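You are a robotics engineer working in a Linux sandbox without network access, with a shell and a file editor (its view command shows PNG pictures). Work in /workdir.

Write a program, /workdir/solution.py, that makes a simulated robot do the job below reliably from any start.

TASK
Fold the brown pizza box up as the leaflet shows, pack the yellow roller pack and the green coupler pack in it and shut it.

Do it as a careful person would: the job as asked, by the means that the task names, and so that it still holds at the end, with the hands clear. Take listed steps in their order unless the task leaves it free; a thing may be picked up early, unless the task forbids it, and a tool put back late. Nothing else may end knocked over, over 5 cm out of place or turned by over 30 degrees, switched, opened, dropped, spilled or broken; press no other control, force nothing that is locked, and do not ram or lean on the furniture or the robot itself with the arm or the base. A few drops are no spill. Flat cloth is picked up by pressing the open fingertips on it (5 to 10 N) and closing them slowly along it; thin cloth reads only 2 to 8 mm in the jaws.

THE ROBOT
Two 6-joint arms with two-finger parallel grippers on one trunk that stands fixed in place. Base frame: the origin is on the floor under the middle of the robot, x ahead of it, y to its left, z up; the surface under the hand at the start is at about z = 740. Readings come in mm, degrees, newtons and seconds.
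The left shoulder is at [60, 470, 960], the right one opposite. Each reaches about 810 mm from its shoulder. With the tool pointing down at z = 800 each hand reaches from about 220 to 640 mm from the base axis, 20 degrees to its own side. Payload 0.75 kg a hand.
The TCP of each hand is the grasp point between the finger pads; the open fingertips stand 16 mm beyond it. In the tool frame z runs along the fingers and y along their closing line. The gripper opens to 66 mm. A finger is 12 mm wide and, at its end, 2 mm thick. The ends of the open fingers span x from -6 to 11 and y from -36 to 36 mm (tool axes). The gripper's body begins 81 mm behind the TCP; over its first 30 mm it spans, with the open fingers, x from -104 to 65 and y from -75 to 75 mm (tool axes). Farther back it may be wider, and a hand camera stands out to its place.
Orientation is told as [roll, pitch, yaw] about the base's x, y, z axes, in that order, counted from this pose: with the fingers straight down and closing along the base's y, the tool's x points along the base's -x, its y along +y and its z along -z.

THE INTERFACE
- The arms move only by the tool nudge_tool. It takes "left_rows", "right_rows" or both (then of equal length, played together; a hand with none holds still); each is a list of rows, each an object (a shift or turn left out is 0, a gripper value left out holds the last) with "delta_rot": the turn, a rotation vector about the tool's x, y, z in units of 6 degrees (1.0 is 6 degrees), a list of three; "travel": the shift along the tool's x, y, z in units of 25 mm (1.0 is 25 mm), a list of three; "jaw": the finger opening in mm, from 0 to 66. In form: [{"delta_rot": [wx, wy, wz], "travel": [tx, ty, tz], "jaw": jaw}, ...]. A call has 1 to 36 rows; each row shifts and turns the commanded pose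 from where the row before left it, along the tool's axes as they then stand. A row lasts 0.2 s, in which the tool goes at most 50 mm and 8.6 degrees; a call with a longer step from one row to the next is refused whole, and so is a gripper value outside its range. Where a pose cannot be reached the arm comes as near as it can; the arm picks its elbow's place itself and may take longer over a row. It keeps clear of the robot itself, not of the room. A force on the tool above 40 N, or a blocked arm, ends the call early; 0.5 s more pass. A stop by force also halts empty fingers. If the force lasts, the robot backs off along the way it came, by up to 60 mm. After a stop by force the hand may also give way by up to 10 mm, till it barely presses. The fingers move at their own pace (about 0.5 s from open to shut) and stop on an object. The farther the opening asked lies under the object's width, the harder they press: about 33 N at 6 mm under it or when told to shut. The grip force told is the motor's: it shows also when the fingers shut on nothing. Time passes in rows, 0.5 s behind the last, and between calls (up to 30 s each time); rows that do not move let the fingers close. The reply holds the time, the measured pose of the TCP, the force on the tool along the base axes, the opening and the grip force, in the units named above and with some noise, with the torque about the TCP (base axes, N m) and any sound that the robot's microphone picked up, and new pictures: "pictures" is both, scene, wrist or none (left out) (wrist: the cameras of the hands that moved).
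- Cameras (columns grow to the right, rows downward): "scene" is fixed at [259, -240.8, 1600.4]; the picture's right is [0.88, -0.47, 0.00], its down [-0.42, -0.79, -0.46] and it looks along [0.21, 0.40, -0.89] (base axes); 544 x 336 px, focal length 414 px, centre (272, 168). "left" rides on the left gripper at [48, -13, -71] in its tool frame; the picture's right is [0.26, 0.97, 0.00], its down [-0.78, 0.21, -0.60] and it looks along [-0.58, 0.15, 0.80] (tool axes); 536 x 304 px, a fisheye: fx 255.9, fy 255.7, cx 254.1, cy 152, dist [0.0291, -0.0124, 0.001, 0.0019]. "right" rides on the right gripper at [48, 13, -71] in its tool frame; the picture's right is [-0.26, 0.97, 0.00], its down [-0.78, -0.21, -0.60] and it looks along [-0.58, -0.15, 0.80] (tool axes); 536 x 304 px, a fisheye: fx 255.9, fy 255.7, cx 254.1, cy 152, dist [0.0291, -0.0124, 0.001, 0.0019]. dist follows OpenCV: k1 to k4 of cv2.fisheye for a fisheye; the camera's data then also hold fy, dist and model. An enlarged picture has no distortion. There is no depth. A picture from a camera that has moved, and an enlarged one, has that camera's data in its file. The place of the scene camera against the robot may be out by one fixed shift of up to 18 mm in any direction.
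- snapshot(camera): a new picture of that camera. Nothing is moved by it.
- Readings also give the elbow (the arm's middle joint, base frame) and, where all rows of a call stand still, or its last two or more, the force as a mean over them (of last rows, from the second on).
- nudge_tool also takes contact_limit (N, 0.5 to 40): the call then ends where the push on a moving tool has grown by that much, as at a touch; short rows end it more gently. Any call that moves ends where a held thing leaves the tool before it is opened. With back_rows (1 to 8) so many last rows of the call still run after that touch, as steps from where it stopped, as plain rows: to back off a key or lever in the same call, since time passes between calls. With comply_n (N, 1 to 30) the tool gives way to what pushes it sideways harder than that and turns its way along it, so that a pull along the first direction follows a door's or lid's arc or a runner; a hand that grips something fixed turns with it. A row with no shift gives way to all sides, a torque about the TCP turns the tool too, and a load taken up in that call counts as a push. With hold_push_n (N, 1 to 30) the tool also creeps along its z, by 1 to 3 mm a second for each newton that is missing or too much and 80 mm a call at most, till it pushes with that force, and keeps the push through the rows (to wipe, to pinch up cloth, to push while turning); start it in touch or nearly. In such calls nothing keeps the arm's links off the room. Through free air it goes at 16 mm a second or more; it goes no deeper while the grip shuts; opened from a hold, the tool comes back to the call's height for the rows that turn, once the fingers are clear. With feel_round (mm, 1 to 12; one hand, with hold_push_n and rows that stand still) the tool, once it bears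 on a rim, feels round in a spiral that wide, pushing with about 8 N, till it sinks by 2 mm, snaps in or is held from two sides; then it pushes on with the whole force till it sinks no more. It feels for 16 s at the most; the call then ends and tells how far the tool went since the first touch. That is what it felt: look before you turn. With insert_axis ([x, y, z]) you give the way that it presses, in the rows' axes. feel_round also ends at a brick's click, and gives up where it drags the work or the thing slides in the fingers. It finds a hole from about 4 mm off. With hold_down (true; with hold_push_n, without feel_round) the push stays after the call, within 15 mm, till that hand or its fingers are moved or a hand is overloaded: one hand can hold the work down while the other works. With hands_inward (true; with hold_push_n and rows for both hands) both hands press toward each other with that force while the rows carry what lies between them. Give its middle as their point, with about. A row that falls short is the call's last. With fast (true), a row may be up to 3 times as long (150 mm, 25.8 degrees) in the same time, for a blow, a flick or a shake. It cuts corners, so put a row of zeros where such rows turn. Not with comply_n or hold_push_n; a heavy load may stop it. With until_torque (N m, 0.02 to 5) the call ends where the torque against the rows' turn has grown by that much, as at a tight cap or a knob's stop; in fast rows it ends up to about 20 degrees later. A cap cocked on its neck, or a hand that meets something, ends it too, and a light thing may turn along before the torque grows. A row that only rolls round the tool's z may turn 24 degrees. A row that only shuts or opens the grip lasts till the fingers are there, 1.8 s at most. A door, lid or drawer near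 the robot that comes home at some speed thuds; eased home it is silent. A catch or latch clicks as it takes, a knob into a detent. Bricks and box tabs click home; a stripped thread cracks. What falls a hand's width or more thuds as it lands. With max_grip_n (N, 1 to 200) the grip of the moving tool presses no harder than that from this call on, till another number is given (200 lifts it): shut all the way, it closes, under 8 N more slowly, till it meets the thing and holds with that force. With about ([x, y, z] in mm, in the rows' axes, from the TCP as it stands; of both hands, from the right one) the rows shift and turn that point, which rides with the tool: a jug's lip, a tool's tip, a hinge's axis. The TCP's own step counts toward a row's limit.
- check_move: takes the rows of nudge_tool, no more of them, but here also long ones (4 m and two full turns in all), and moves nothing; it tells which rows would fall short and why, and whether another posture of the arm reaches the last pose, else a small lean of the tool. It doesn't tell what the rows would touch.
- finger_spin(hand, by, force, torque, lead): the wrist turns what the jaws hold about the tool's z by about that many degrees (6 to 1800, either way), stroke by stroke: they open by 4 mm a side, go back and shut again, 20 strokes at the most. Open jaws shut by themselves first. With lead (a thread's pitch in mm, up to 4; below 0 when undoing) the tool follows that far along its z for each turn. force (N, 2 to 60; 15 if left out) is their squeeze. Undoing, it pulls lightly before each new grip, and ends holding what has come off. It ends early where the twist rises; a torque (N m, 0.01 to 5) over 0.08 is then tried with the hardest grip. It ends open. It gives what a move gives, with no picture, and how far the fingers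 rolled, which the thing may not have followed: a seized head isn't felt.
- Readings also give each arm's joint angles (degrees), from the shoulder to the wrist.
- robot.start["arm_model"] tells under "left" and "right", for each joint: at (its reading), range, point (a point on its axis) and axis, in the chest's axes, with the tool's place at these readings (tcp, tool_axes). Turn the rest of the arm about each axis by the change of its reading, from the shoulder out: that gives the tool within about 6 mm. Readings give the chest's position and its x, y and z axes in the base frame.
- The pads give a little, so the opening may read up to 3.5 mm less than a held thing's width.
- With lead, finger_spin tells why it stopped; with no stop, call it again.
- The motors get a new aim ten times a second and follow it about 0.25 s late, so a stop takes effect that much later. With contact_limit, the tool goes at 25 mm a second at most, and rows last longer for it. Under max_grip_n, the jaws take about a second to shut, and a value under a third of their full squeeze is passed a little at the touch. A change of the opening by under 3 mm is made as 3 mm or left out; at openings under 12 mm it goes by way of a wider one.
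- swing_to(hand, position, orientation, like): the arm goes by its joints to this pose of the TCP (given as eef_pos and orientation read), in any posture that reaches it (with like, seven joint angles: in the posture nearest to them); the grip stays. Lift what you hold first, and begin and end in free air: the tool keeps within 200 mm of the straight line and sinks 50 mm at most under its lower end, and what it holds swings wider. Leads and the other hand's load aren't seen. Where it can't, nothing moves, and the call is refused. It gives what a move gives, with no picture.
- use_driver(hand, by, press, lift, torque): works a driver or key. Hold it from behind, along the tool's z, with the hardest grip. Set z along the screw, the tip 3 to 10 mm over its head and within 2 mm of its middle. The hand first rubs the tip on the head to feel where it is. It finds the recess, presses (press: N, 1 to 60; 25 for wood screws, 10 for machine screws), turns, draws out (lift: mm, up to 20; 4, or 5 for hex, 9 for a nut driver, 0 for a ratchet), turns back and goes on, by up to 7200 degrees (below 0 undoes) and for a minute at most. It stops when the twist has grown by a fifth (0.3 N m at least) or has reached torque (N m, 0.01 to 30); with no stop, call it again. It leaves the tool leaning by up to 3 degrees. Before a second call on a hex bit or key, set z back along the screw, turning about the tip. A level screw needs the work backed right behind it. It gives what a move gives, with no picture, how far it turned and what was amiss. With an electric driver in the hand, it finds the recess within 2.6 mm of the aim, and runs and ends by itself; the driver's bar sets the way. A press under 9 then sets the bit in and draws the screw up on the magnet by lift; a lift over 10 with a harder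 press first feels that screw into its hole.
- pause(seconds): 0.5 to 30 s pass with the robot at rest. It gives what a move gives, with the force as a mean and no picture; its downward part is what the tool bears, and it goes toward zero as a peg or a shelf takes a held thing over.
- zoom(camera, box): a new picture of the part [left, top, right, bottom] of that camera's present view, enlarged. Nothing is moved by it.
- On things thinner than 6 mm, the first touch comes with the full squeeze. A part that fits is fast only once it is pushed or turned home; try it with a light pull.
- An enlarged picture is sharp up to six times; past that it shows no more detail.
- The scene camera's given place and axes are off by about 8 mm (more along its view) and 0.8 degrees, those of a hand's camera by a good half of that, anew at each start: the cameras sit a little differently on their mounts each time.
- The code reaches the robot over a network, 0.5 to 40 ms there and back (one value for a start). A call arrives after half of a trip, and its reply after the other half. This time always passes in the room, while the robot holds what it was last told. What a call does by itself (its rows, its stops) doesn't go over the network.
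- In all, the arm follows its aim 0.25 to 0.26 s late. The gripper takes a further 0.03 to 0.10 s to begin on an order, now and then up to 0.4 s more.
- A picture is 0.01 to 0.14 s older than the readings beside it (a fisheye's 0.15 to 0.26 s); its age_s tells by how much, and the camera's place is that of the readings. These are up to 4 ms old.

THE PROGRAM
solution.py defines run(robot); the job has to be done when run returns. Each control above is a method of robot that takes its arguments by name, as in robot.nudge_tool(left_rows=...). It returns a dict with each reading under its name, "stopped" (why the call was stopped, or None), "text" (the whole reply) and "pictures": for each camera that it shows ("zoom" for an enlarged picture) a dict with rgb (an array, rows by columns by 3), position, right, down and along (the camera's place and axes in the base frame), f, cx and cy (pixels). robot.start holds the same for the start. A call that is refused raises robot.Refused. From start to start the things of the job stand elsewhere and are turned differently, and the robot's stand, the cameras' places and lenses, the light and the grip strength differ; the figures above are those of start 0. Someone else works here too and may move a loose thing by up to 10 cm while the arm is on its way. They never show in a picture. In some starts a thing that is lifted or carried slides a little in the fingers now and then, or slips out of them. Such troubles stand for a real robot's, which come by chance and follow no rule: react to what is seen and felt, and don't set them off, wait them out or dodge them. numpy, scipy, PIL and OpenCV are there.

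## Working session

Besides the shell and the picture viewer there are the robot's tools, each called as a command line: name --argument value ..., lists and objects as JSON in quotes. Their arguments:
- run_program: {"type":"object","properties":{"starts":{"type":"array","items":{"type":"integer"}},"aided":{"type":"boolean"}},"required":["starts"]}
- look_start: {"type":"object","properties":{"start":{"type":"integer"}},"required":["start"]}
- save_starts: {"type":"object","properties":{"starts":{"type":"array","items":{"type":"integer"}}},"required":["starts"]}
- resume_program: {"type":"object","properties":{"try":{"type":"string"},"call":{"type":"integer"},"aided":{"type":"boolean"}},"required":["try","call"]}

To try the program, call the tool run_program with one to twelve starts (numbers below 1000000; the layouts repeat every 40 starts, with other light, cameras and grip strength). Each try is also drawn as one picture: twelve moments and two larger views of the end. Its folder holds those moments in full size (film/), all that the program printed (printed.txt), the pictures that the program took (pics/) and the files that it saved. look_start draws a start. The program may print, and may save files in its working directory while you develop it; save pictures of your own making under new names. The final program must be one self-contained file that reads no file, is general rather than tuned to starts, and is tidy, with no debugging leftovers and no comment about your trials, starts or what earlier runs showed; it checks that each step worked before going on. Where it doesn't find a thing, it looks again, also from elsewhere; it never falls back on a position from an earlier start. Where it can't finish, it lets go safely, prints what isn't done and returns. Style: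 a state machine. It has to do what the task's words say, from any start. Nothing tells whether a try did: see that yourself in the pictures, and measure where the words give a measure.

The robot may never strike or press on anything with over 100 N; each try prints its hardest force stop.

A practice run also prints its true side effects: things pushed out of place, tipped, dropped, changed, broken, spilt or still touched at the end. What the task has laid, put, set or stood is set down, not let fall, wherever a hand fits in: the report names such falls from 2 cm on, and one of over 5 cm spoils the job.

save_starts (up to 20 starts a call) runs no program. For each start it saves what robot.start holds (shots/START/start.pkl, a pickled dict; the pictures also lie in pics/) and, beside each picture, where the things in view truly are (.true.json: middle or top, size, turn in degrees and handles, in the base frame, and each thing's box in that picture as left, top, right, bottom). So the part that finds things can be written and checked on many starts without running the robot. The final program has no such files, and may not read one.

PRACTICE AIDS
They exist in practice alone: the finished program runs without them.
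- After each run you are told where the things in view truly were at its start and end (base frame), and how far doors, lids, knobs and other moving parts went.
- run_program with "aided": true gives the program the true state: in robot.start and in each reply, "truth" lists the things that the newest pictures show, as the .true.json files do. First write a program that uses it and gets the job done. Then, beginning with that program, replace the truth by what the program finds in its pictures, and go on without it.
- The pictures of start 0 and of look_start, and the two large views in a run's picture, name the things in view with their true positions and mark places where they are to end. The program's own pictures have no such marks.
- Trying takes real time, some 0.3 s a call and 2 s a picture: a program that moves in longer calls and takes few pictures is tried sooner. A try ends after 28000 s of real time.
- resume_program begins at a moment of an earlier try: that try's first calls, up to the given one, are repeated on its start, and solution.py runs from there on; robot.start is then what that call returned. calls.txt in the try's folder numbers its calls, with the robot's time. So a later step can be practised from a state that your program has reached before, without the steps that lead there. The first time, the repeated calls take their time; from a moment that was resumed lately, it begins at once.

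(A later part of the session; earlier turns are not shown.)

```bash
cd /workdir; cat src/a_geom.py src/b_arm.py src/c_card.py
```

```text
"""Fold a pizza box from its flat blank, pack two packs in it and shut the lid.

Units are mm, degrees and newtons; poses are 4 x 4 matrices. The box frame lies on the table under the
middle of the box's floor, with x toward the far side wall and y toward the lid.
"""
from functools import cached_property
from itertools import combinations, product

import cv2
import numpy as np
from scipy.optimize import least_squares
from scipy.spatial import ConvexHull
from scipy.spatial.transform import Rotation

RAD = np.pi / 180
TABLE = 740.0
X, Y, Z = np.eye(3)


class Failure(Exception):
    """A step that cannot be finished."""


# ---------------------------------------------------------------- geometry

def sin(angle):
    return np.sin(angle * RAD)


def cos(angle):
    return np.cos(angle * RAD)


def unit(v):
    return v / (np.linalg.norm(v, axis=-1, keepdims=True) + 1e-12)


def shift(x=0.0, y=0.0, z=0.0):
    pose = np.eye(4)
    pose[:3, 3] = x, y, z
    return pose


def turn(axis, angle):
    """Rotation about a unit axis through the origin."""
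    x, y, z = axis
    cross = np.array([[0, -z, y], [z, 0, -x], [-y, x, 0]])
    pose = np.eye(4)
    pose[:3, :3] += sin(angle) * cross + (1 - cos(angle)) * cross @ cross
    return pose


def twist(v):
    """Pose from a shift and a rotation vector."""
    return shift(*v[:3]) @ turn(unit(v[3:]), np.linalg.norm(v[3:]))


def untwist(pose):
    return np.r_[pose[:3, 3], Rotation.from_matrix(pose[:3, :3]).as_rotvec() / RAD]


def invert(pose):
    return np.linalg.inv(pose)


def apply(pose, points):
    return np.asarray(points, float) @ pose[:3, :3].T + pose[:3, 3]


def blend(a, b, share):
    return a @ twist(share * untwist(invert(a) @ b))


def steps(a, b, size):
    """Values from a to b, both included, at most size apart."""
    return np.linspace(a, b, 1 + max(1, int(np.ceil(abs(b - a) / size))))


DOWN = np.diag([-1.0, 1.0, -1.0, 1.0])


def leaning(toward, lean, yaw):
    """A tool that points down, yawed, with its top leant toward a compass direction."""
    return turn((-sin(toward), cos(toward), 0), lean) @ turn(Z, yaw) @ DOWN


# ---------------------------------------------------------------- arms

UPPER_ARM = np.array([59.55, 0.0, 300.0])
FOREARM, HAND = 300.0, 199.7
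FLANGE = turn(Y, 90)
LOWEST = np.array([-170, -95, 26, -165, 18, -168])
HIGHEST = np.array([170, 67, 162, 165, 120, 168])
EASY_LOW = np.array([-170, -60, 52, -120, 33, -145])
EASY_HIGH = np.array([170, 60, 140, 120, 105, 145])
STIFFNESS = np.array([130, 265, 227, 30, 37, 10]) * RAD * 1000    # N mm for a degree
PLAY = np.array([0.04, 0.18, 0.1, 0.06, 0.05, 0.03])              # how far a link trails its motor
OPEN = 66.0
TIP_X, TIP_Z, TIP_HALF = 4.2, 16.0, 5.8                           # the fingers' ends in the tool frame


def stretch(q):
    """How far out the wrist is from the shoulder, in metres."""
    return 0.306 * sin(q[1] + 11.2) + 0.3 * sin(q[1] + q[2])


def friction(q):
    """How far each moving joint trails its command."""
    return np.array([0.14, 0.38 + 0.95 * stretch(q), 0.36, 0.21, 0.2, 0.13])


def sag(q):
    return np.array([0, 0.15 + 2.15 * stretch(q), 0.42, 0, 0, 0])


def tip(y=0.0):
    """The middle of a finger's end, y from the tool's axis."""
    return np.array([TIP_X, y, TIP_Z])


def tool_at(point, attitude, y=0.0):
    """The tool pose with this attitude that puts tip(y) at a point."""
    return shift(*point) @ attitude @ shift(*-tip(y))


class Arm:
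    """One arm, moved in true joint angles: its calibration, sag, friction and load are fed forward."""

    def __init__(self, link, name):
        self.link, self.name = link, name
        self.side = 1 if name == "right" else -1
        self.shoulder = np.array([60.0, -470.0 * self.side, 960.0])
        self.offset = np.zeros(6)       # true joint angles less the readings
        self.camera = invert(self.reading()) @ View(link.state["pictures"][name]).told
        self.mount = np.zeros(6)        # twist of the camera from that told place
        self.blind = None               # pixels of the camera that the open fingers hide
        self.trim = np.zeros(6)
        self.drag = np.zeros(6)         # sense of each joint's last motion
        self.load = np.zeros(6)
        self.jaw = OPEN
        self.adrift = True              # whether the commanded pose is only roughly known
        self.command = self.reading()
        self.aim = self.inverse(self.command)

    def chain(self, q):
        """The frames of the six joints and of the tool."""
        s = self.side
        frames = [shift(*self.shoulder) @ turn(Z, s * q[0])]
        for step in (turn(Y, q[1]), shift(*UPPER_ARM) @ turn(Y, q[2] - 90), shift(FOREARM) @ turn(X, s * q[3]),
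                     turn(Y, q[4]), turn(X, s * q[5]), shift(HAND) @ FLANGE):
            frames.append(frames[-1] @ step)
        return frames

    def forward(self, q):
        return self.chain(q)[-1]

    def inverse(self, poses):
        """Joint angles for one or many tool poses; not a number beyond the arm's length."""
        wrist = poses[..., :3, 3] - HAND * poses[..., :3, 2] - self.shoulder
        upper, span = np.linalg.norm(UPPER_ARM), np.linalg.norm(wrist, axis=-1)
        span = np.where((span < upper + FOREARM) & (span > 50), span, np.nan)
        crook = np.arctan2(UPPER_ARM[0], UPPER_ARM[2]) / RAD
        rise = np.arccos((upper ** 2 + span ** 2 - FOREARM ** 2) / (2 * upper * span)) / RAD
        bend = np.arccos((upper ** 2 + FOREARM ** 2 - span ** 2) / (2 * upper * FOREARM)) / RAD
        waist = np.arctan2(wrist[..., 1], wrist[..., 0]) / RAD
        lift = np.arccos(wrist[..., 2] / span) / RAD - rise - crook
        elbow = 180 - bend + crook
        pitch = lift + elbow - 90
        along = np.stack([cos(waist) * cos(pitch), sin(waist) * cos(pitch), -sin(pitch)], axis=-1)
        across = np.stack([-sin(waist), cos(waist), 0 * waist], axis=-1)
        m = np.stack([along, across, np.cross(along, across)], axis=-2) @ poses[..., :3, :3]
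        return np.stack([self.side * waist, lift, elbow, self.side * np.arctan2(m[..., 1, 2], -m[..., 2, 2]) / RAD,
                         np.arccos(np.clip(m[..., 0, 2], -1, 1)) / RAD,
                         self.side * np.arctan2(m[..., 0, 1], -m[..., 0, 0]) / RAD], axis=-1)

    def strain(self, poses):
        """How awkward each series of tool poses is; infinite where the arm cannot go through it."""
        q = self.inverse(poses) - self.offset
        possible = ((q > LOWEST) & (q < HIGHEST)).all(axis=(-2, -1))
        possible &= (abs(np.diff(q, axis=-2)) < 60).all(axis=(-2, -1))
        excess = np.maximum(0, np.maximum(EASY_LOW - q, q - EASY_HIGH)).sum(axis=-1).max(axis=-1)
        return np.where(possible, excess, np.inf)

    def torques(self, q, wrench):
        """Joint torques for a force and a moment about the TCP."""
        frames = self.chain(q)
        axes = np.array([f[:3, k] for f, k in zip(frames, (2, 1, 1, 0, 1, 0))])
        axes[[0, 3, 5]] *= self.side
        levers = frames[-1][:3, 3] - np.array([f[:3, 3] for f in frames[:6]])
        return np.cross(axes, levers) @ wrench[:3] + axes @ wrench[3:]

    def lag(self, at=0.0):
        """From where tip(at) is to where it is aimed."""
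        return apply(self.goal(), tip(at)) - apply(self.pose(), tip(at))

    def softness(self, at=0.0):
        """The matrix that takes a force at tip(at) to how far it gives way."""
        lever = self.goal()[:3, :3] @ tip(at)
        torques = np.array([self.torques(self.aim, np.r_[axis, np.cross(lever, axis)]) for axis in (X, Y, Z)])
        return torques / STIFFNESS @ torques.T * RAD

    def reading(self):
        roll, pitch, yaw = self.link.state[self.name + "_orientation"]
        return shift(*self.link.state[self.name + "_eef_pos"]) @ turn(Z, yaw) @ turn(Y, pitch) @ turn(X, roll) @ DOWN

    def joints(self):
        """The true joint angles, from the readings."""
        read = self.inverse(self.reading())
        effort = (self.inverse(self.command) - read + sag(read)) / friction(read)
        return read + self.offset - PLAY * np.clip(effort, -1, 1)

    def pose(self):
        return self.forward(self.joints())

    def eye(self, pose):
        return pose @ self.camera @ twist(self.mount)

    def rest_pose(self):
        swing = turn(Z, self.side * getattr(self, "rest_swing", -45))
        return shift(*self.shoulder[:2], TABLE + 270) @ swing @ shift(230) @ DOWN

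    def goal(self):
        return self.forward(self.aim)

    def gap(self):
        return self.link.state[self.name + "_finger_gap"]

    def force(self):
        return np.array(self.link.state[self.name + "_contact_force"])

    def anchor(self, pose):
        """Swing to a pose as it is read, which makes the commanded pose known."""
        angles = Rotation.from_matrix((pose @ DOWN)[:3, :3]).as_euler("xyz", degrees=True)
        self.link.call("swing_to", hand=self.name, position=pose[:3, 3].tolist(), orientation=angles.tolist())
        self.command, self.trim, self.drag, self.load = pose, np.zeros(6), np.zeros(6), np.zeros(6)
        self.aim, self.adrift = self.joints(), False

    def send(self, targets, **options):
        """Command a list of (joint readings, opening), a row each; steps too long for a row are split."""
        rows, poses, pose = [], [], self.command
        for q, jaw in targets:
            start, end = pose, self.forward(q)
            step = untwist(invert(start) @ end)
            count = int(max(np.linalg.norm(step[:3]) / 48, np.linalg.norm(step[3:]) / 8.4)) + 1
            for k in range(1, count + 1):
                before, pose = pose, blend(start, end, k / count)
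                step = untwist(invert(before) @ pose)
                rows.append({"travel": (step[:3] / 25).tolist(), "delta_rot": (step[3:] / 6).tolist(),
                             "jaw": float(np.clip(jaw, 0, OPEN))})
                poses.append(pose)
        for first in range(0, len(rows), 36):
            reply = self.link.call("nudge_tool", **{self.name + "_rows": rows[first:first + 36]}, **options)
            self.command, self.jaw = poses[first:first + 36][-1], rows[first:first + 36][-1]["jaw"]
            if reply["stopped"]:
                read = self.inverse(self.reading())
                self.command, self.adrift = self.forward(read - 0.85 * sag(read)), True
                self.aim, self.load = self.joints(), np.zeros(6)
                return False
        return True

    def feed(self, q):
        yielding = (friction(q) + PLAY) * self.drag + self.torques(q, self.load) / STIFFNESS
        return q - self.offset + self.trim - sag(q) + yielding

    def follow(self, path, push=(0, 0, 0), at=0.0, rest=0, **options):
        """Play a list of (true joint angles, opening), pushing at tip(at) with one force, or one for each."""
        if not np.isfinite([q for q, _ in path]).all():
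            raise Failure(f"the {self.name} hand cannot reach far enough")
        targets, start = [], self.load
        for k, ((q, jaw), force) in enumerate(zip(path, np.broadcast_to(push, (len(path), 3)))):
            motion = q - self.aim
            if abs(motion).max() > 1e-3:
                self.drag = np.tanh(motion / max(0.02, 0.06 * abs(motion).max()))
            wrench = np.r_[force, np.cross(self.forward(q)[:3, :3] @ tip(at), force)]
            self.load = start + (wrench - start) * min(1.0, (k + 1) / min(2, len(path)))
            self.aim = q
            targets.append((self.feed(q), jaw))
        return self.send(targets + targets[-1:] * rest, **options)

    def move(self, way, mm=10.0, degrees=4.0, push=(0, 0, 0), **options):
        """Go along straight lines through poses, or (pose, opening) pairs, so far in a row."""
        way = way if isinstance(way, list) else [way]
        path, forces, pose, jaw = [], [], self.goal(), self.jaw
        for item, force in zip(way, np.broadcast_to(push, (len(way), 3))):
            end, end_jaw = item if isinstance(item, tuple) else (item, jaw)
            step = untwist(invert(pose) @ end)
            count = int(max(np.linalg.norm(step[:3]) / mm, np.linalg.norm(step[3:]) / degrees) - 1e-3) + 1
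            for share in np.arange(1, count + 1) / count:
                path.append((self.inverse(blend(pose, end, share)), jaw + share * (end_jaw - jaw)))
                forces.append(force)
            pose, jaw = end, end_jaw
        return self.follow(path, forces, **options)

    def grip(self, jaw, rows=3, **options):
        return self.send([(self.inverse(self.command), jaw)] * rows, **options)

    def settle(self, tolerance=1.0, tries=2):
        """Trim away what is left between the aim and the measured pose, in free air."""
        for _ in range(tries):
            error = self.aim - self.joints()
            miss = untwist(invert(self.pose()) @ self.goal())
            if np.linalg.norm(miss[:3]) < tolerance and np.linalg.norm(miss[3:]) < 0.4 * tolerance:
                return
            sense = np.where(abs(error) > 0.06, np.sign(error), self.drag)
            onward = sense * self.drag > 0.5
            self.trim += np.where(onward | (abs(self.drag) < 0.5), 0.8, 0.5) * error
            self.drag = np.where(onward, sense, 0.8 * sense)
            self.send([(self.feed(self.aim), self.jaw)])

    def raised(self, q, height):
        """The joints with the tool lifted to a height over the table, drawn in where the arm is too short."""
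        pose = self.forward(q)
        if pose[2, 3] >= TABLE + height:
            return q
        pose[2, 3] = TABLE + height
        while not self.inverse(pose)[2] > 24:
            pose[:2, 3] += 3 * unit(self.shoulder[:2] - pose[:2, 3])
        return self.inverse(pose)

    def route(self, start, end, height):
        """Joint angles for each row of a way up to a height, across by the joints and down."""
        up, over = self.raised(start, height), self.raised(end, height)
        path = []
        for a, b, floor in ((start, up, 0), (up, over, height), (over, end, 0)):
            first, last = self.forward(a), self.forward(b)
            count = int(np.ceil(max(abs(b - a).max() / 7.5, np.linalg.norm((last - first)[:3, 3]) / 30) - 1e-3))
            for share in np.arange(1, count + 1) / max(count, 1):
                path.append(self.raised(a + share * (b - a), floor) if floor else self.inverse(blend(first, last, share)))
        return path or [end]

    def travel(self, path, jaw=OPEN):
        self.trim = 0.5 * self.trim
        if not self.follow([(q, jaw) for q in path], rest=1):
            raise Failure(f"the {self.name} arm was stopped on its way")

    def go(self, pose, height):
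        self.travel(self.route(self.aim, self.inverse(pose), height))


class Link:
    """The robot's controls and its latest readings."""

    def __init__(self, robot):
        self.robot, self.state = robot, robot.start

    def call(self, control, **arguments):
        reply = getattr(self.robot, control)(**arguments)
        if "left_eef_pos" in reply:
            self.state = reply
        return reply


# ---------------------------------------------------------------- the blank

CARD = 3.0
SIDE, FRONT, EAR, WING, LID, FLAP = 91.5, 81.6, 78.15, 86.9, 134.7, 288.0     # creases, from the floor's middle
TOP, INNER, INNER_EDGE = 134.6, 141.3, 193.0
WALL, EAR_LENGTH, WING_WIDTH, FLAP_LENGTH = 53.4, 60.3, 45.4, 45.6
CREASE_MOMENT = 220.0       # N mm, about what a long crease takes once it yields
SIDES = (("far", 1), ("near", -1))


def mirrored(half):
    return half + [(-x, y) for x, y in reversed(half)]


def blank():
    """name: (parent, the crease's outward direction, its distance, the outline as it lies flat)."""
    panels = {
        "floor": (None, None, 0, mirrored([(SIDE, -FRONT), (SIDE, FRONT)])),
        "front": ("floor", -Y, FRONT, mirrored([(92.7, -FRONT), (92.7, -TOP)])),
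        "top": ("front", -Y, TOP, mirrored([(89.2, -TOP), (88.9, -INNER)])),
        "inner": ("top", -Y, INNER, mirrored([(88.9, -INNER), (86.1, -193), (68, -193), (66, -195.9),
                                              (34.5, -195.9), (32.5, -193)])),
        "back": ("floor", Y, FRONT, mirrored([(92.7, FRONT), (92.7, LID)])),
        "lid": ("back", Y, LID, mirrored([(87.4, LID), (87.4, FLAP)])),
        "flap": ("lid", Y, FLAP, mirrored([(82.7, FLAP), (70.7, 333.6)])),
    }
    wall = [(SIDE, -EAR), (144.9, -EAR), (144.9, EAR), (SIDE, EAR)]
    ear = [(94.7, EAR), (142.9, EAR), (143, 118.3), (132.9, 138.5), (94.7, 138.5)]
    wing = [(WING, 141.1), (96.3, 143.3), (105.7, 149.6), (114.9, 159.8), (123.7, 173.7), (132.4, 191),
            (132.3, 264.4), (WING, 282.2)]
    for side, s in SIDES:
        panels[side + " wall"] = ("floor", s * X, SIDE, [(s * x, y) for x, y in wall])
        panels[side + " wing"] = ("lid", s * X, WING, [(s * x, y) for x, y in wing])
        for end, e in (("front", -1), ("back", 1)):
            panels[f"{side} {end} ear"] = (side + " wall", e * Y, EAR, [(s * x, e * y) for x, y in ear])
    return panels


PANELS = blank()
CREASES = list(PANELS)[1:]
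OUTLINES = [np.array(panel[3], np.float32) for panel in PANELS.values()]


def rim_samples():
    """Points along the panels' outlines: the panel's number, the point and the outward direction."""
    owners, points, outward = [], [], []
    for number, outline in enumerate(OUTLINES):
        sense = np.sign(cv2.contourArea(outline, oriented=True))
        for a, b in zip(outline, np.roll(outline, -1, axis=0)):
            length = np.linalg.norm(b - a)
            count = int((length - 2) / 6)
            for k in range(count):
                owners.append(number)
                points.append([*(a + unit(b - a) * (2 + (k + 0.5) / count * (length - 4))), 0])
                outward.append(sense * np.cross([*unit(b - a), 0], Z))
    return np.array(owners), np.array(points), np.array(outward)


def fine_outline(outline):
    """An outline with corners every 20 mm, so that it stays true in a fisheye."""
    pairs = zip(outline, np.roll(outline, -1, axis=0))
    points = np.vstack([np.linspace(a, b, int(np.linalg.norm(b - a) / 20) + 1, endpoint=False) for a, b in pairs])
    return np.c_[points, np.zeros(len(points))]


def panel_mask(outline):
    """A panel drawn at two pixels a millimetre, with the origin at pixel (400, 400)."""
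    return cv2.fillPoly(np.zeros((1100, 800), np.uint8), [np.round(outline * 2 + 400).astype(np.int32)], 1) > 0


def face_samples(number):
    """Points all over a panel, its rim included."""
    grid = np.mgrid[-144:145:9, -198:340:9, 0:1].reshape(3, -1).T
    inside = PANEL_MASKS[number][grid[:, 1] * 2 + 400, grid[:, 0] * 2 + 400]
    return np.vstack([grid[inside], RIM_POINT[RIM_OWNER == number], FINE_OUTLINES[number]])


RIM_OWNER, RIM_POINT, RIM_OUTWARD = rim_samples()
FINE_OUTLINES = [fine_outline(outline) for outline in OUTLINES]
PANEL_MASKS = [panel_mask(outline) for outline in OUTLINES]
FACES = {name: face_samples(number) for number, name in enumerate(PANELS)}
FACE_OWNER = np.repeat(list(FACES), [len(face) for face in FACES.values()])


class Box:
    """Where the blank lies and how far each crease is folded."""

    NAMES = ["x", "y", "yaw"] + CREASES

    def __init__(self, values=None):
        self.values = np.zeros(len(self.NAMES)) if values is None else np.array(values, float)

    def __getitem__(self, name):
        return self.values[self.NAMES.index(name)]

    def placed(self, x, y, yaw):
        return Box([x, y, yaw, *self.values[3:]])

    def folded(self, angles):
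        return Box([angles.get(name, value) for name, value in zip(self.NAMES, self.values)])

    def frame(self):
        return shift(self["x"], self["y"], TABLE) @ turn(Z, self["yaw"])

    @cached_property
    def local(self):
        """For each panel, the pose in the box frame that takes its flat outline to the middle of its thickness."""
        poses = {"floor": shift(z=CARD / 2)}
        for name, angle in zip(CREASES, self.values[3:]):
            parent, outward, distance, _ = PANELS[name]
            fold = turn((outward[1], -outward[0], 0), angle)
            fold[:3, 3] = distance * (outward - fold[:3, :3] @ outward)
            poses[name] = poses[parent] @ fold
        return poses

    @cached_property
    def cloud(self):
        """Points all over the card, in the box frame."""
        return np.vstack([apply(self.local[name], face) for name, face in FACES.items()])

    def panels(self):
        return self.frame() @ np.array(list(self.local.values()))

    def outlines(self):
        return [apply(pose, outline) for pose, outline in zip(self.panels(), FINE_OUTLINES)]

    def rim(self, eye):
        """The rim samples on the faces that are turned toward an eye, and their outward directions."""
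        poses = self.panels()
        facing = np.sign(np.einsum("ij,ij->i", eye - poses[:, :3, 3], poses[:, :3, 2]))
        local = RIM_POINT + np.outer(facing[RIM_OWNER], Z * CARD / 2)
        turns = poses[RIM_OWNER, :3, :3]
        return (np.einsum("nij,nj->ni", turns, local) + poses[RIM_OWNER, :3, 3],
                np.einsum("nij,nj->ni", turns, RIM_OUTWARD))

    def first_hit(self, eye, points):
        """How far behind each point the ray from an eye first meets another panel than the point's own."""
        length = np.linalg.norm(points - eye, axis=1)
        nearest = np.full(len(points), np.inf)
        for number, (pose, mask) in enumerate(zip(self.panels(), PANEL_MASKS)):
            start = apply(invert(pose), eye)
            rays = (points - eye) @ pose[:3, :3]
            share = (np.sign(start[2]) * CARD / 2 - start[2]) / (rays[:, 2] + 1e-9)
            cell = np.clip((start[:2] + share[:, None] * rays[:, :2]) * 2 + 400.5, 0, [799, 1099]).astype(int)
            hit = mask[cell[:, 1], cell[:, 0]] & (share > 0) & (RIM_OWNER != number)
            nearest[hit] = np.minimum(nearest[hit], (share[hit] - 1) * length[hit])
        return nearest
```

```bash
cd /workdir; cat src/f_moves.py
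```

```text
# ---------------------------------------------------------------- the hand's shape

def block(xs, ys, zs):
    return np.array(list(product(xs, ys, zs)), float)


def faces(corners):
    return np.unique(ConvexHull(corners).equations.round(4), axis=0)


FINGER = np.vstack([block((-1.6, 10), (0, 2), (TIP_Z,)), block((-27, 27), (6.5, 30), (-59,)),
                    block((-27, 27), (8, 42), (-81,))])
BODY = [block((-28, 28), (-52, 52), (-81, -130)), block((-104, -28), (-24, 24), (-95, -135)),
        block((28, 65), (-30, 30), (-60, -100)), block((-40, 40), (-35, 35), (-130, -240))]
FINGER_FACES, BODY_FACES = faces(FINGER), [faces(part) for part in BODY]
BODY_POINTS = np.unique([(a + b) / 2 for part in BODY for a, b in product(part, part) if (a != b).sum() < 2], axis=0)


def outside(planes, points):
    """About how far points are from a convex solid."""
    return (points @ planes[:, :3].T + planes[:, 3]).max(axis=-1)


def from_fingers(points, gap):
    return outside(FINGER_FACES, np.stack([points[..., 0], abs(points[..., 1]) - gap / 2, points[..., 2]], axis=-1))


def from_body(points):
    return np.min([outside(planes, points) for planes in BODY_FACES], axis=0)


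def hand_points(gap):
    finger = np.vstack([FINGER, (FINGER[:4] + FINGER[4:8]) / 2]) + Y * gap / 2
    return np.vstack([BODY_POINTS, finger, finger * [1, -1, 1]])


def standing(point, attitude, y=0.0):
    """The tool pose in which the lower corner of tip(y) is at the height of a point, and its middle over it."""
    return tool_at(np.asarray(point) + Z * TIP_HALF * abs(attitude[2, 0]), attitude, y)


def touching(box, panel, spot, attitude, gap, y):
    """The tool pose in which the finger at y just touches a panel's outer face, with its end over a spot."""
    pose = box.local[panel]
    normal = -pose[:3, 2]
    across = abs(normal @ attitude[:3, 0]) * TIP_HALF + CARD / 2
    start = tool_at(apply(pose, spot) + across * normal, attitude, y)
    face = apply(invert(start) @ pose, FACES[panel] - Z * CARD / 2)
    backs = np.arange(0.0, 45, 1.5)
    points = face - backs[:, None, None] * (normal @ attitude[:3, :3])
    inside = (from_fingers(points, gap) < 0) & (points[..., 1] * y >= 0)
    back = backs[inside.any(axis=1)].max(initial=-1.0) + 1.0
    return shift(*back * normal) @ start, back


# ---------------------------------------------------------------- moves, in the box frame

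def shapes(box, creases, stations, size):
    """The box at small steps along stations, each a row of angles for some creases."""
    rows = [np.array(stations[0], float)]
    for station in stations[1:]:
        start = rows[-1]
        count = max(1, int(np.ceil(abs(station - start).sum() / size)))
        rows += [start + (station - start) * (k + 1) / count for k in range(count)]
    return [box.folded(dict(zip(creases, row))) for row in rows]


class Move:
    """One way for a hand to do something: keys of (tool pose, opening, shape of the box), the first in free air."""

    touches = ()        # the panels that the fingers may touch
    brushes = ()        # the panels that give way to any part of the hand
    footing = ()        # points that have to be over the table
    pushes = None       # a point and a direction, where the move pushes the blank along the table
    rocking = ()        # poses between the second key and the third
    cost = 0.0

    def __init__(self, keys):
        self.keys = keys

    @cached_property
    def checks(self):
        last = getattr(self, 'peak', len(self.keys) - 1)
        return self.keys[:2] + self.keys[last:1:-max(1, last // 6)][::-1]

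    @cached_property
    def poses(self):
        poses = [pose for pose, _, _ in self.keys]
        return np.array(poses[:2] + list(self.rocking) + poses[2:6] + poses[6:-1:2] + poses[-1:])

    @cached_property
    def points(self):
        return np.vstack([apply(pose, hand_points(gap)) for pose, gap, _ in self.checks])

    @cached_property
    def crowding(self):
        """A cost for coming near the table, or near card that is not to be touched."""
        least = min(apply(pose, BODY_POINTS)[:, 2].min() for pose, _, _ in self.checks) - 6
        for pose, gap, box in self.checks:
            raised = (box.cloud[:, 2] > 6) & ~np.isin(FACE_OWNER, self.brushes)
            points = apply(invert(pose), box.cloud[raised])
            others = points[~np.isin(FACE_OWNER[raised], self.touches)]
            least = min(least, from_body(points).min(initial=99) - 2, from_fingers(others, gap).min(initial=99))
        return 2 * max(0.0, 13 - least) if least > 3 else np.inf


class Prop(Move):
    """Both open fingertips pressed on the floor, to hold the blank or to slide it."""

    def __init__(self, box, x, y, heading, lean, z=CARD):
        self.spot = np.array([x, y, z])
        attitude = turn(Z, heading) @ turn(Y, lean) @ DOWN
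        self.footing = [self.spot + s * attitude[:3, 1] * OPEN / 2 for s in (-1, 1)]
        self.cost = abs(lean) / 12
        super().__init__([(standing(self.spot + height * Z, attitude), OPEN, box) for height in (70, 1)])

    @classmethod
    def all(cls, box):
        choices = product((-40, 0, 40), (-55, -25, 25, 55, 85), range(0, 360, 30), (0, 18, -18, 32, -32))
        props = [cls(box, *choice) for choice in choices]
        reach = LID - 8 if abs(box["back"]) < 2 else FRONT - 8
        return [prop for prop in props if min(y for _, y, _ in prop.footing) < FRONT - 8
                and all(abs(x) < SIDE - 10 and 8 - FRONT < y < reach for x, y, _ in prop.footing)]


class Lift(Move):
    """The outer pad takes a lying panel by its edge and raises it, with the chain of panels that it ends.

    With one corner of the fingertip pressed against the edge, the finger rocks over onto its other corner.
    That lifts the edge by a few millimetres, enough for the second corner to turn in under it.
    """

    ROLL, YAW = -8.0, 10.0

    def __init__(self, chain, edge, depth, roll, way, along, rock, flip, keep=1.0):
        outward = PANELS[chain[-1]][1]
        axis = np.cross(outward, Z)
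        self.flip, self.touches = flip, chain

        def attitude(lean, yaw, roll=self.ROLL):
            heading = np.arctan2(-outward[0], outward[1]) / RAD + 90 * (1 - flip)
            return turn(Z, yaw) @ turn(axis, roll) @ turn(outward, lean) @ turn(Z, heading) @ DOWN

        def under_edge(box):
            """The fingertip's place, the last panel's slope, the tool's roll and the way that the edge goes."""
            slope = sum(box[name] for name in chain)
            corner = apply(box.local[chain[-1]], edge * outward + along * abs(axis) - Z * CARD / 2)
            rolled = np.interp(max(slope, 0.6 * corner[2]), (10, 35), (self.ROLL, roll))
            pad = max(slope, 85 + rolled)
            point = corner - np.interp(slope, (0, 77), (4, depth)) * (cos(pad) * outward + sin(pad) * Z)
            point[2] = max(point[2], 0)
            return point, slope, rolled, unit(np.cross(axis, corner - PANELS[chain[0]][2] * outward))

        start, _, rolled, _ = under_edge(way[0])
        self.lying = start[2] < 5
        self.outward, self.pushes = outward, (start, outward)
        yaw = self.YAW * np.sign(rock)
        if self.lying:
            start[2] = 0
            self.footing = [start - 2 * outward, start + 14 * outward]
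            down = standing(start + 7 * outward, attitude(0, yaw), flip * OPEN / 2)
            self.rocking = [standing(start + height * Z, attitude(*turns), flip * OPEN / 2) for height, *turns in
                            ((0, 0, yaw), (0, rock / 2, yaw), (0, rock, yaw), (0, rock, -yaw / 2), (6, rock, -yaw / 2))]
        else:
            down = standing(start + 12 * outward, attitude(keep * rock, 0, rolled), flip * OPEN / 2)
        keys = [(shift(*10 * outward + 60 * Z) @ down, OPEN, way[0]), (down, OPEN, way[0])]
        self.forces, self.onward = [0 * Z, 0 * Z], [Z, Z]
        for box in way:
            point, slope, rolled, onward = under_edge(box)
            if self.lying and point[2] < 7:
                continue
            gap = np.interp(slope, (25, 75), (OPEN, 30))
            early = np.interp(point[2], (10, 35), (1, 0)) if self.lying and slope < 90 else 0.0
            turned = attitude(rock * (keep + early * (1 - keep)), -early * yaw / 2, rolled)
            keys.append((standing(point, turned, flip * gap / 2), gap, box))
            needed = CREASE_MOMENT / (edge - PANELS[chain[0]][2]) * min(1.0, box[chain[0]] / 14)
            hugging = max(np.interp(point[2], (8, 20, 45), (9, 4, 0)) * (slope < 90), np.interp(slope, (20, 55), (5, 0)))
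            self.forces.append(needed * onward + hugging * np.cross(axis, onward))
            self.onward.append(onward)
        super().__init__(keys)


class Sweep(Move):
    """The shut fingertips push a standing panel round."""

    def __init__(self, panel, spot, way, attitude):
        self.touches = (panel,)
        touches = [touching(box, panel, spot, attitude, 0.0, 0.0) for box in way]
        beside = shift(*-12 * way[0].local[panel][:3, 2]) @ touches[0][0]
        self.cost = max(back for _, back in touches) / 3
        super().__init__([(shift(z=55) @ beside, 0.0, way[0]), (beside, 0.0, way[0])]
                         + [(pose, 0.0, box) for (pose, _), box in zip(touches, way)])


class Curl(Move):
    """The inner finger folds a panel over and down, till the jaws stand astride it and the wall that it hangs from."""

    def __init__(self, chain, along, depths, way, lean, flip, sink=0.0, roll=0.0):
        wall, panel = chain[0], chain[-1]
        self.touches, self.flip = chain, flip
        self.outward = outward = PANELS[wall][1]
        axis = np.cross(outward, Z)
        upright = way[-1].local[wall] @ turn(axis, -90)
        upright[:3, 3] = 0
        heading = np.arctan2(-outward[0], outward[1]) / RAD + 90 * (1 - flip)
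        self.attitude = lambda rolled: upright @ turn(axis, rolled) @ turn(outward, lean) @ turn(Z, heading) @ DOWN
        keys, self.forces, self.onward = [], [0 * Z] * 2, [Z] * 2
        for box in way:
            folded = sum(box[name] for name in chain[1:])
            depth = np.interp(folded, (100, 150), depths)
            attitude = self.attitude(np.interp(folded, (110, 150), (0, roll)))
            spot = (PANELS[panel][2] + depth) * outward + along * abs(axis)
            pose, _ = touching(box, panel, spot, attitude, OPEN, -flip * OPEN / 2)
            end = apply(pose, tip(-flip * OPEN / 2))
            span = apply(invert(way[-1].local[wall]), end)[2] + CARD / 2
            gap = min(OPEN, span + np.interp(folded, (20, 80, 105, 125), (200, 30, 10, 0)))
            keys.append((tool_at(end, attitude, -flip * gap / 2), gap, box))
            normal = box.local[panel][:3, 2]
            self.onward.append(unit(normal + np.interp(folded, (90, 120), (0, 5)) * attitude[:3, 2]))
            self.forces.append(np.interp(folded, (15, 40), (2.5, 4)) * normal)
        for depth in steps(0, sink, 3)[1:] if sink else ():
            keys.append((shift(z=-depth) @ keys[len(way) - 1][0], gap, box))
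            self.onward.append(attitude[:3, 2])
            self.forces.append(4 * attitude[:3, 2])
        beside = shift(*-12 * way[0].local[panel][:3, 2]) @ keys[0][0]
        super().__init__([(beside @ shift(z=-45), OPEN, way[0]), (beside, OPEN, way[0])] + keys)


class Carry(Move):
    """The jaws grip a panel by its faces and take it along a way and back; they come turned as for the way's start."""

    def __init__(self, box, panel, spot, heading, flip, way, back, touches=(), gap=50.0):
        self.touches, self.peak = (panel, *touches), len(way) + 1
        inward = -apply(turn(Z, heading), X)
        grasp = np.eye(4)
        grasp[:3, :3] = np.c_[np.cross(flip * Z, inward), flip * Z, inward]
        grasp = tool_at(spot, grasp)
        poses = [shape.local[panel] @ grasp for shape in way + back[1:]]
        first = shift(*apply(box.local[panel], spot) - apply(poses[0], tip())) @ poses[0]
        super().__init__([(first @ shift(z=-42), gap, box), (first, gap, box)]
                         + [(pose, 0.0, shape) for pose, shape in zip(poses, way + back[1:])])


class Shut(Move):
    """One fingertip pushes the lid up from behind, and over; the other ends up behind the back wall, as a stop."""

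    touches = ("back", "lid", "flap")

    def __init__(self, way, along, roll, lean, flip):
        attitude = turn(X, -roll) @ turn(Y, lean) @ turn(Z, 90 - 90 * flip) @ DOWN
        self.at = -flip * OPEN / 2
        keys, self.forces, self.onward = [], [0 * Z] * 2, [Z] * 2
        for box in way:
            slope = box["back"] + box["lid"]
            depth, side = np.interp(slope, (45, 125, 155, 180), (22, 85, 94, 99)), turn(X, max(slope, 111 - roll))
            corner = apply(box.local["lid"], (along, FLAP, -CARD / 2))
            across = TIP_HALF * abs(side[:3, 2] @ attitude[:3, 0]) + 2 * max(0.0, -flip * side[:3, 2] @ attitude[:3, 1])
            keys.append((tool_at(corner - apply(side, (0, depth, across)), attitude, self.at), OPEN, box))
            self.onward.append(box.local["lid"][:3, 2])
            self.forces.append(CREASE_MOMENT / (FLAP - LID - depth) * self.onward[-1])
        beside = shift(y=14) @ keys[0][0]
        super().__init__([(beside @ shift(z=-60), OPEN, way[0]), (beside, OPEN, way[0])] + keys)


class Tuck(Move):
    """Both open fingertips push the hanging flap in under the lid, and go down with it."""

    touches = ("flap",)

    def __init__(self, way, roll, flip, depth=30):
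        attitude = turn(X, roll) @ turn(Z, 90 * flip) @ DOWN
        spot = np.array([0, FLAP + depth, 0]) + attitude[0, 1] * X * OPEN / 2
        keys = [(touching(box, "flap", spot, attitude, OPEN, OPEN / 2)[0], OPEN, box) for box in way]
        beside = shift(y=-15) @ keys[0][0]
        super().__init__([(shift(y=-25) @ beside, OPEN, way[0]), (beside, OPEN, way[0])] + keys)


class Pinch(Move):
    """With one finger under the lid, the other pushes a standing wing inward and squeezes it down on the lid."""

    RADIUS, ALONG = 35.0, 243.0

    def __init__(self, wing, way, heading, roll, flip):
        outward = PANELS[wing][1]
        self.touches, s = (wing, "lid", "flap"), outward[0]
        attitude = turn(Y, s * roll) @ turn(Z, -s * heading) @ turn(X, 90) @ turn(Z, 90 - 90 * flip)
        keys = []
        for box in way:
            lid = box.local["lid"]
            spot = apply(invert(lid) @ box.local[wing], (WING + self.RADIUS) * outward + (0, self.ALONG, -CARD / 2))
            gap = min(OPEN, (spot[2] + CARD / 2) / cos(roll) + np.interp(box[wing], (105, 135), (9, 0)))
            end = spot + TIP_HALF * (cos(roll) * outward - sin(roll) * Z)
            keys.append((lid @ tool_at(end, attitude, flip * gap / 2), gap, box))
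        beside = shift(*12 * outward) @ keys[0][0]
        super().__init__([(shift(*25 * outward) @ beside @ shift(z=-35), keys[0][1], way[0]), (beside, keys[0][1], way[0])] + keys)
```

```bash
cd /workdir; cat src/g_job.py
```

```text
# ---------------------------------------------------------------- the room

class Room:
    """How high things stand around the work, and where the table is, on a grid."""

    CELL, CORNER, SIZE = 10.0, np.array([-100.0, -800.0]), (110, 180)

    def __init__(self):
        self.x, self.y = self.CORNER[:, None, None] + (np.indices(self.SIZE) + 0.5) * self.CELL
        self.table = self.x > 255
        self.floor_things = np.zeros(self.SIZE, bool)
        self.heights = np.where(self.x < 190, 110.0, -99.0)

    def at(self, grid, points):
        cells = np.clip((points[..., :2] - self.CORNER) / self.CELL, 0, np.array(self.SIZE) - 1).astype(int)
        return grid[cells[..., 0], cells[..., 1]]

    def hits(self, points):
        return (points[..., 2] - TABLE < self.at(self.heights, points)).any(axis=-1)


def frames_of(places):
    return np.array([shift(x, y, TABLE) @ turn(Z, yaw) for x, y, yaw in places])


def carried(frames, points):
    """Points of the box frame in each of many frames."""
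    return np.asarray(points) @ frames[:, :3, :3].swapaxes(1, 2) + frames[:, None, :3, 3]


# ---------------------------------------------------------------- the job

def note(*words):
    pass


def overfold(angle):
    """How far a crease has to be held for a while, so that it springs back to an angle."""
    return (angle + 4.5) / 0.63


def springs_to(angle):
    return max(0.0, 0.63 * angle - 4.5)


class Job:
    def __init__(self, robot):
        self.link = Link(robot)
        self.arms = [Arm(self.link, name) for name in ("left", "right")]
        self.sight = Sight(self.link, self.arms)
        self.room = Room()
        self.box = None

    def other(self, arm):
        return self.arms[arm is self.arms[0]]

    # ------------------------------------------------------------ planning

    def rate(self, arm, moves, frames):
        """The cost of each move for an arm, with the box in each of some frames."""
        costs = np.full((len(frames), len(moves)), np.inf)
        for k, move in enumerate(moves):
            cost = arm.strain(frames[:, None] @ move.poses)
            able = np.flatnonzero(np.isfinite(cost))
            if len(able) and np.isfinite(move.crowding):
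                free = ~self.room.hits(carried(frames[able], move.points[move.points[:, 2] < 330]))
                if len(move.footing):
                    free &= self.room.at(self.room.table, carried(frames[able], move.footing)).all(axis=1)
                costs[able[free], k] = cost[able[free]] + move.crowding + move.cost
        return costs

    @staticmethod
    def pairing(work, hold, side):
        """The cost of a move and a hold together; side is 1 if the left hand works."""
        pose, gap, box = hold.keys[-1]
        points = apply(invert(pose), np.vstack([work.points] + [
            shape.cloud[np.isin(FACE_OWNER, work.touches)][::3] for _, _, shape in work.checks[2:]]))
        apart = min(from_body(points).min(), from_fingers(points, gap).min())
        wrists = work.poses[:, :3, 3] - HAND * work.poses[:, :3, 2]
        crossing = (side * (wrists - apply(pose, -HAND * Z))[:, 1]).min()
        if apart < 12 or crossing < 20:
            return np.inf
        lever = abs(np.cross(work.pushes[0] - hold.spot, work.pushes[1])[2]) if work.pushes else 0.0
        return max(0, 35 - apart) + max(0, 120 - crossing) / 8 + lever / 8

    def places(self):
        """Where the box may be slid to, nearest first, and the cost of taking it there."""
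        here = self.box.values[:3]
        grid = np.array(list(product(np.arange(260, 521, 10), np.arange(70, 261, 10), [here[2]])), float)
        costs = 8 + np.linalg.norm((grid - here) * (1, 1, 3), axis=1) / 20
        order = np.argsort(costs)
        return np.vstack([here, grid[order]]), np.r_[0, costs[order]]

    def plan(self, works, holds, patience=0.0):
        """The best place for the box, arm, move and hold; patience favours leaving the box where it is."""
        places, detours = self.places()
        detours[1:] += patience
        best, pairs = (np.inf,), {}
        for first, last in zip([0, *range(1, len(places), 250)], [*range(1, len(places), 250), len(places)]):
            if detours[first] >= best[0]:
                break
            frames = frames_of(places[first:last])
            for arm in self.arms:
                work_costs = self.rate(arm, works, frames) + detours[first:last, None]
                open_places = np.flatnonzero(work_costs.min(axis=1) < best[0])
                if not len(open_places):
                    continue
                work_costs = work_costs[open_places]
                hold_costs = self.rate(self.other(arm), holds, frames[open_places])
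                totals = (work_costs[:, :, None] + hold_costs[:, None, :]) if holds else work_costs[:, :, None]
                bounds = totals.min(axis=0)
                for w, h in zip(*np.unravel_index(np.argsort(bounds, axis=None), bounds.shape)):
                    if bounds[w, h] >= best[0]:
                        break
                    if (arm, w, h) not in pairs:
                        pairs[arm, w, h] = self.pairing(works[w], holds[h], -arm.side) if holds else 0.0
                    if bounds[w, h] + pairs[arm, w, h] < best[0]:
                        place = places[first + open_places[totals[:, w, h].argmin()]]
                        best = (bounds[w, h] + pairs[arm, w, h], place, arm, works[w], holds[h] if holds else None)
        note("plan", self, best)
        if not np.isfinite(best[0]):
            raise Failure("the hands cannot reach it")
        return best[1:]

    def clearance(self, arm, path, gap):
        """How near a hand comes to the box, the other hand and the room along a path of joint angles."""
        other = self.other(arm)
        cloud = self.box.cloud[self.box.cloud[:, 2] > 6]
        things = np.vstack([apply(self.box.frame(), cloud), apply(other.goal(), hand_points(other.jaw))])
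        least = np.inf
        for pose in map(arm.forward, path):
            points = apply(invert(pose), things)
            least = min(least, from_body(points).min(), from_fingers(points, gap).min())
            hand = apply(pose, hand_points(gap))
            if self.room.hits(hand) or hand[:, 2].min() < TABLE + 5:
                least = min(least, 0.0)
        return least

    def travel(self, arm, pose, gap=OPEN):
        """Take a hand to a pose by the lowest way that keeps clear of everything."""
        end, rest = arm.inverse(pose), arm.inverse(arm.rest_pose())
        if not np.isfinite(end).all():
            raise Failure(f"the {arm.name} hand cannot reach far enough")
        widest, tried = max(gap, arm.jaw), []
        wanted = min(25.0, self.clearance(arm, [arm.aim, end], widest) - 2)
        for stops, height in product(([end], [rest, end]), (100, 160, 230, 300)):
            path = [q for a, b in zip([arm.aim, *stops], stops) for q in arm.route(a, b, height)]
            if np.isfinite(path).all():
                tried.append((self.clearance(arm, path, widest), path))
                if tried[-1][0] >= wanted:
                    break
        arm.travel(max(tried, key=lambda item: item[0])[1], gap)

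    # ------------------------------------------------------------ looking

    def locate(self):
        """Find the box anew, wherever near it has gone."""
        self.box, _ = find_box(self.sight.overview(), self.box, 150, 30)
        self.look({"x": 5.0, "y": 5.0})

    def look(self, spreads={}, hands=()):
        """Bring the model of the box up to date."""
        points = np.vstack(self.box.outlines())
        views = [self.sight.close_up(points, 8)] + [self.sight.from_hand(arm) for arm in hands]
        self.box, fitting = self.sight.track(self.box, {"x": 3.0, "y": 3.0, "yaw": 2.0, **spreads}, views)
        note("look", self, views, fitting)

    # ------------------------------------------------------------ doing

    def way(self, keys):
        frame = self.box.frame()
        return [(frame @ pose, gap) for pose, gap, _ in keys]

    def approach(self, arm, move):
        self.travel(arm, *self.way(move.keys)[0])

    def press(self, arm, prop, push=20.0, against=0 * Z):
        self.approach(arm, prop)
        pose, _ = self.way(prop.keys)[1]
        arm.move(shift(z=10) @ pose, mm=20)
        arm.settle()
        arm.move(pose, mm=4)
        arm.move(pose, push=-push * Z, rest=1)
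        if against.any():
            arm.move(pose, push=self.box.frame()[:3, :3] @ against - push * Z)

    def lift_off(self, arm):
        arm.move(arm.goal())
        arm.move([shift(z=height) @ arm.goal() for height in (8, 16, 70)], mm=18)

    def park(self, arm):
        self.travel(arm, arm.rest_pose())
        if getattr(arm, "adrift", True):
            arm.anchor(arm.command)

    def slide(self, place):
        frames = frames_of([self.box.values[:3], (self.box.values[:3] + place) / 2, place])
        props = Prop.all(self.box)
        costs = np.array([self.rate(arm, props, frames).max(axis=0) for arm in self.arms])
        heading = unit(frames[0, :3, :3].T @ (frames[2] - frames[0])[:3, 3])
        costs += [np.linalg.norm(prop.spot) / 30 + 6 * abs(heading @ prop.poses[1, :3, 1]) for prop in props]
        a, k = np.unravel_index(costs.argmin(), costs.shape)
        if not np.isfinite(costs[a, k]):
            raise Failure("the blank cannot be slid to where the hands reach it")
        arm, (pose, _, _) = self.arms[a], props[k].keys[-1]
        self.press(arm, props[k], 15)
        way = [frame @ pose for frame in frames]
        drag = unit((way[-1] - way[0])[:3, 3]) * min(1.0, np.linalg.norm((way[-1] - way[0])[:3, 3]) / 10)
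        arm.move(way, mm=8, degrees=2.5, push=15 * (0.5 * drag - Z), rest=1)
        note("slid", self, arm, props[k].spot, props[k].cost * 12, round(abs(drag @ way[0][:3, 1]), 1))
        self.box = self.box.placed(*place)
        self.lift_off(arm)
        self.park(arm)

    def play(self, arm, move, first, last, push=(0, 0, 0), **options):
        """Go through a move's keys from one to another."""
        numbers = np.arange(first, last + np.sign(last - first + 0.5), np.sign(last - first + 0.5)).astype(int)
        way, push = self.way(move.keys), np.broadcast_to(push, (len(move.keys), 3))
        for part in np.array_split(numbers, min(len(numbers), STEPS[0])):
            done = arm.move([way[k] for k in part], push=push[part], **options)
            note("play", self, arm, {n: round(move.keys[part[-1]][2][n]) for n in move.touches if n in CREASES})
            if not done:
                return False
        return True

    def insist(self, arm, move, most, at=0.0, stride=4, dwell=5, **options):
        """Go through a move's keys and dwell at the last, pushing as much more as it takes to keep up with them."""
        way, axes, more = self.way(move.keys), self.box.frame()[:3, :3], 0.0
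        last = len(way) - 1
        for start in [*range(2, last + 1, stride)] + [last] * dwell:
            part = range(start, min(last + 1, start + stride))
            pushes = [axes @ (move.forces[k] + more * move.onward[k]) for k in part]
            arm.move([way[k] for k in part], push=pushes, at=at, rest=2 * (start == last), **options)
            note("insist", self, arm, {n: round(move.keys[part[-1]][2][n]) for n in move.touches if n in CREASES}, more)
            onward = axes @ move.onward[part[-1]]
            more = np.clip(more + 0.7 * (arm.lag(at) @ onward) / (onward @ arm.softness(at) @ onward), -3, most)

    def give_back(self, arm, move, creases, margin=-5):
        """Follow the card back as it springs; returns the last key."""
        last = len(move.keys) - 1
        self.box = self.box.folded({name: max(self.box[name], springs_to(move.keys[last][2][name])) for name in creases})
        rest = sum(self.box[name] for name in creases)
        key = max([2] + [k for k in range(2, last) if sum(move.keys[k][2][name] for name in creases) < rest + margin])
        arm.move(self.way(move.keys)[last:key - 1:-1], mm=12, degrees=6)
        return key

    def catch(self, arm, move):
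        """Put the fingertip on the table, push it against the edge and rock it in under."""
        frame, at = self.box.frame(), move.flip * OPEN / 2
        down, inward = self.way(move.keys)[1][0], -frame[:3, :3] @ move.outward
        arm.move(shift(z=10) @ down, mm=20)
        arm.settle()
        arm.move(down, mm=4)
        arm.move(down, push=-6 * Z, at=at, rest=1)
        note('down', self, arm)
        H = PARAM["H"]
        arm.move(frame @ move.rocking[0], mm=2, push=9 * inward - 5 * Z, at=at, rest=1)
        note("edge", self, arm)
        arm.move([frame @ pose for pose in move.rocking[1:3]], degrees=2.5, push=H * inward - 4 * Z, at=at)
        note("rock", self, arm)
        given = np.clip((apply(arm.pose(), tip(at)) - apply(arm.goal(), tip(at))) @ inward, -2, 7)
        self.box = self.box.placed(*self.box.values[:2] + given * inward[:2], self.box["yaw"])
        arm.move(self.box.frame() @ move.rocking[3], degrees=2.5, push=H * inward - PARAM["press"] * Z, at=at)
        note("yaw", self, arm)
        arm.move(self.box.frame() @ move.rocking[4], mm=1.5, push=PARAM["lift"] * inward, at=at)
        note("up", self, arm)

    def lift(self, arm, move):
        self.approach(arm, move)
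        if move.lying:
            self.catch(arm, move)
        else:
            self.play(arm, move, 1, 1, mm=12)
            arm.settle()
        frame = self.box.frame()
        self.insist(arm, move, 9, move.flip * OPEN / 2, mm=6)
        self.give_back(arm, move, move.touches)
        along = frame[:3, :3] @ self.box.local[move.touches[-1]][:3, :3] @ move.outward
        clear = shift(*45 * along) @ arm.goal()
        arm.move([clear, shift(z=20) @ clear], mm=12)

    def sweep(self, arm, move):
        self.approach(arm, move)
        self.play(arm, move, 1, 1, mm=18)
        arm.settle(2.0)
        self.play(arm, move, 2, len(move.keys) - 1, mm=8)
        self.give_back(arm, move, move.touches)
        arm.move(shift(z=55) @ arm.goal(), mm=14)

    def curl(self, arm, move, squeeze):
        self.approach(arm, move)
        self.play(arm, move, 1, 1, mm=18)
        arm.settle(2.0)
        self.insist(arm, move, 12, -move.flip * OPEN / 4, stride=2, dwell=2, mm=7, max_grip_n=200)
        pose, gap, _ = move.keys[-1]
        outer = apply(pose, tip(move.flip * gap / 2))
        outer[2] = PARAM["z"]

        def astride(gap, roll, depth=0.0):
            return self.box.frame() @ tool_at(outer - depth * Z, move.attitude(roll), move.flip * gap / 2)

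        for gap, roll, jaw in ((27, 6, 23), (23, 3, 17), (18, 0, 12), (13, -3, 5), (9.7, -3, 0), (9.7, 0, 0)):
            arm.move((astride(gap, roll), jaw), rest=1)
            note("closing", self, arm, self.link.state[arm.name + "_grasp_force"])
        arm.grip(0, rows=5, max_grip_n=PARAM["pinch"])
        note("light", self, arm, self.link.state[arm.name + "_grasp_force"])
        for depth, push in ((2, 5), (4, 10), (5, 15)):
            arm.move(astride(9.7, 0, depth), push=-push * Z, rest=1)
            note("drag", self, arm)
        arm.move(arm.goal(), rest=2, max_grip_n=200)
        note("eased", self, arm)
        arm.grip(30)
        note("opened", self, arm)
        arm.move(arm.goal() @ shift(z=-80), mm=14)

    def carry(self, arm, move, creases):
        self.approach(arm, move)
        self.play(arm, move, 1, 1, mm=14)
        arm.settle(2.0)
        arm.move((self.way(move.keys)[2][0], 10.0), mm=4, rest=1)
        arm.grip(0, rows=4)
        note("gripped", self, arm)
        self.play(arm, move, 2, move.peak, mm=12, degrees=6)
        self.link.call("pause", seconds=4)
        note("dwelt", self, arm)
        self.play(arm, move, move.peak + 1, len(move.keys) - 1, mm=12, degrees=6)
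        self.box = self.box.folded({name: move.keys[-1][2][name] for name in creases})
        arm.grip(36)
        arm.move(arm.goal() @ shift(z=-50), mm=14)

    def pinch(self, arm, move):
        self.approach(arm, move)
        self.play(arm, move, 1, 1, mm=12)
        arm.settle(2.0)
        note("astride", self, arm)
        self.play(arm, move, 2, len(move.keys) - 1, rest=2)
        self.link.call("pause", seconds=4)
        note("dwelt", self, arm, self.link.state[arm.name + "_grasp_force"])
        self.play(arm, move, len(move.keys) - 1, 0, mm=14, degrees=8)
        self.box = self.box.folded({move.touches[0]: springs_to(move.keys[-1][2][move.touches[0]])})


STEPS = [1]
PARAM = dict(H=11, press=3, lift=9, counter=5, z=10, pinch=7)
```

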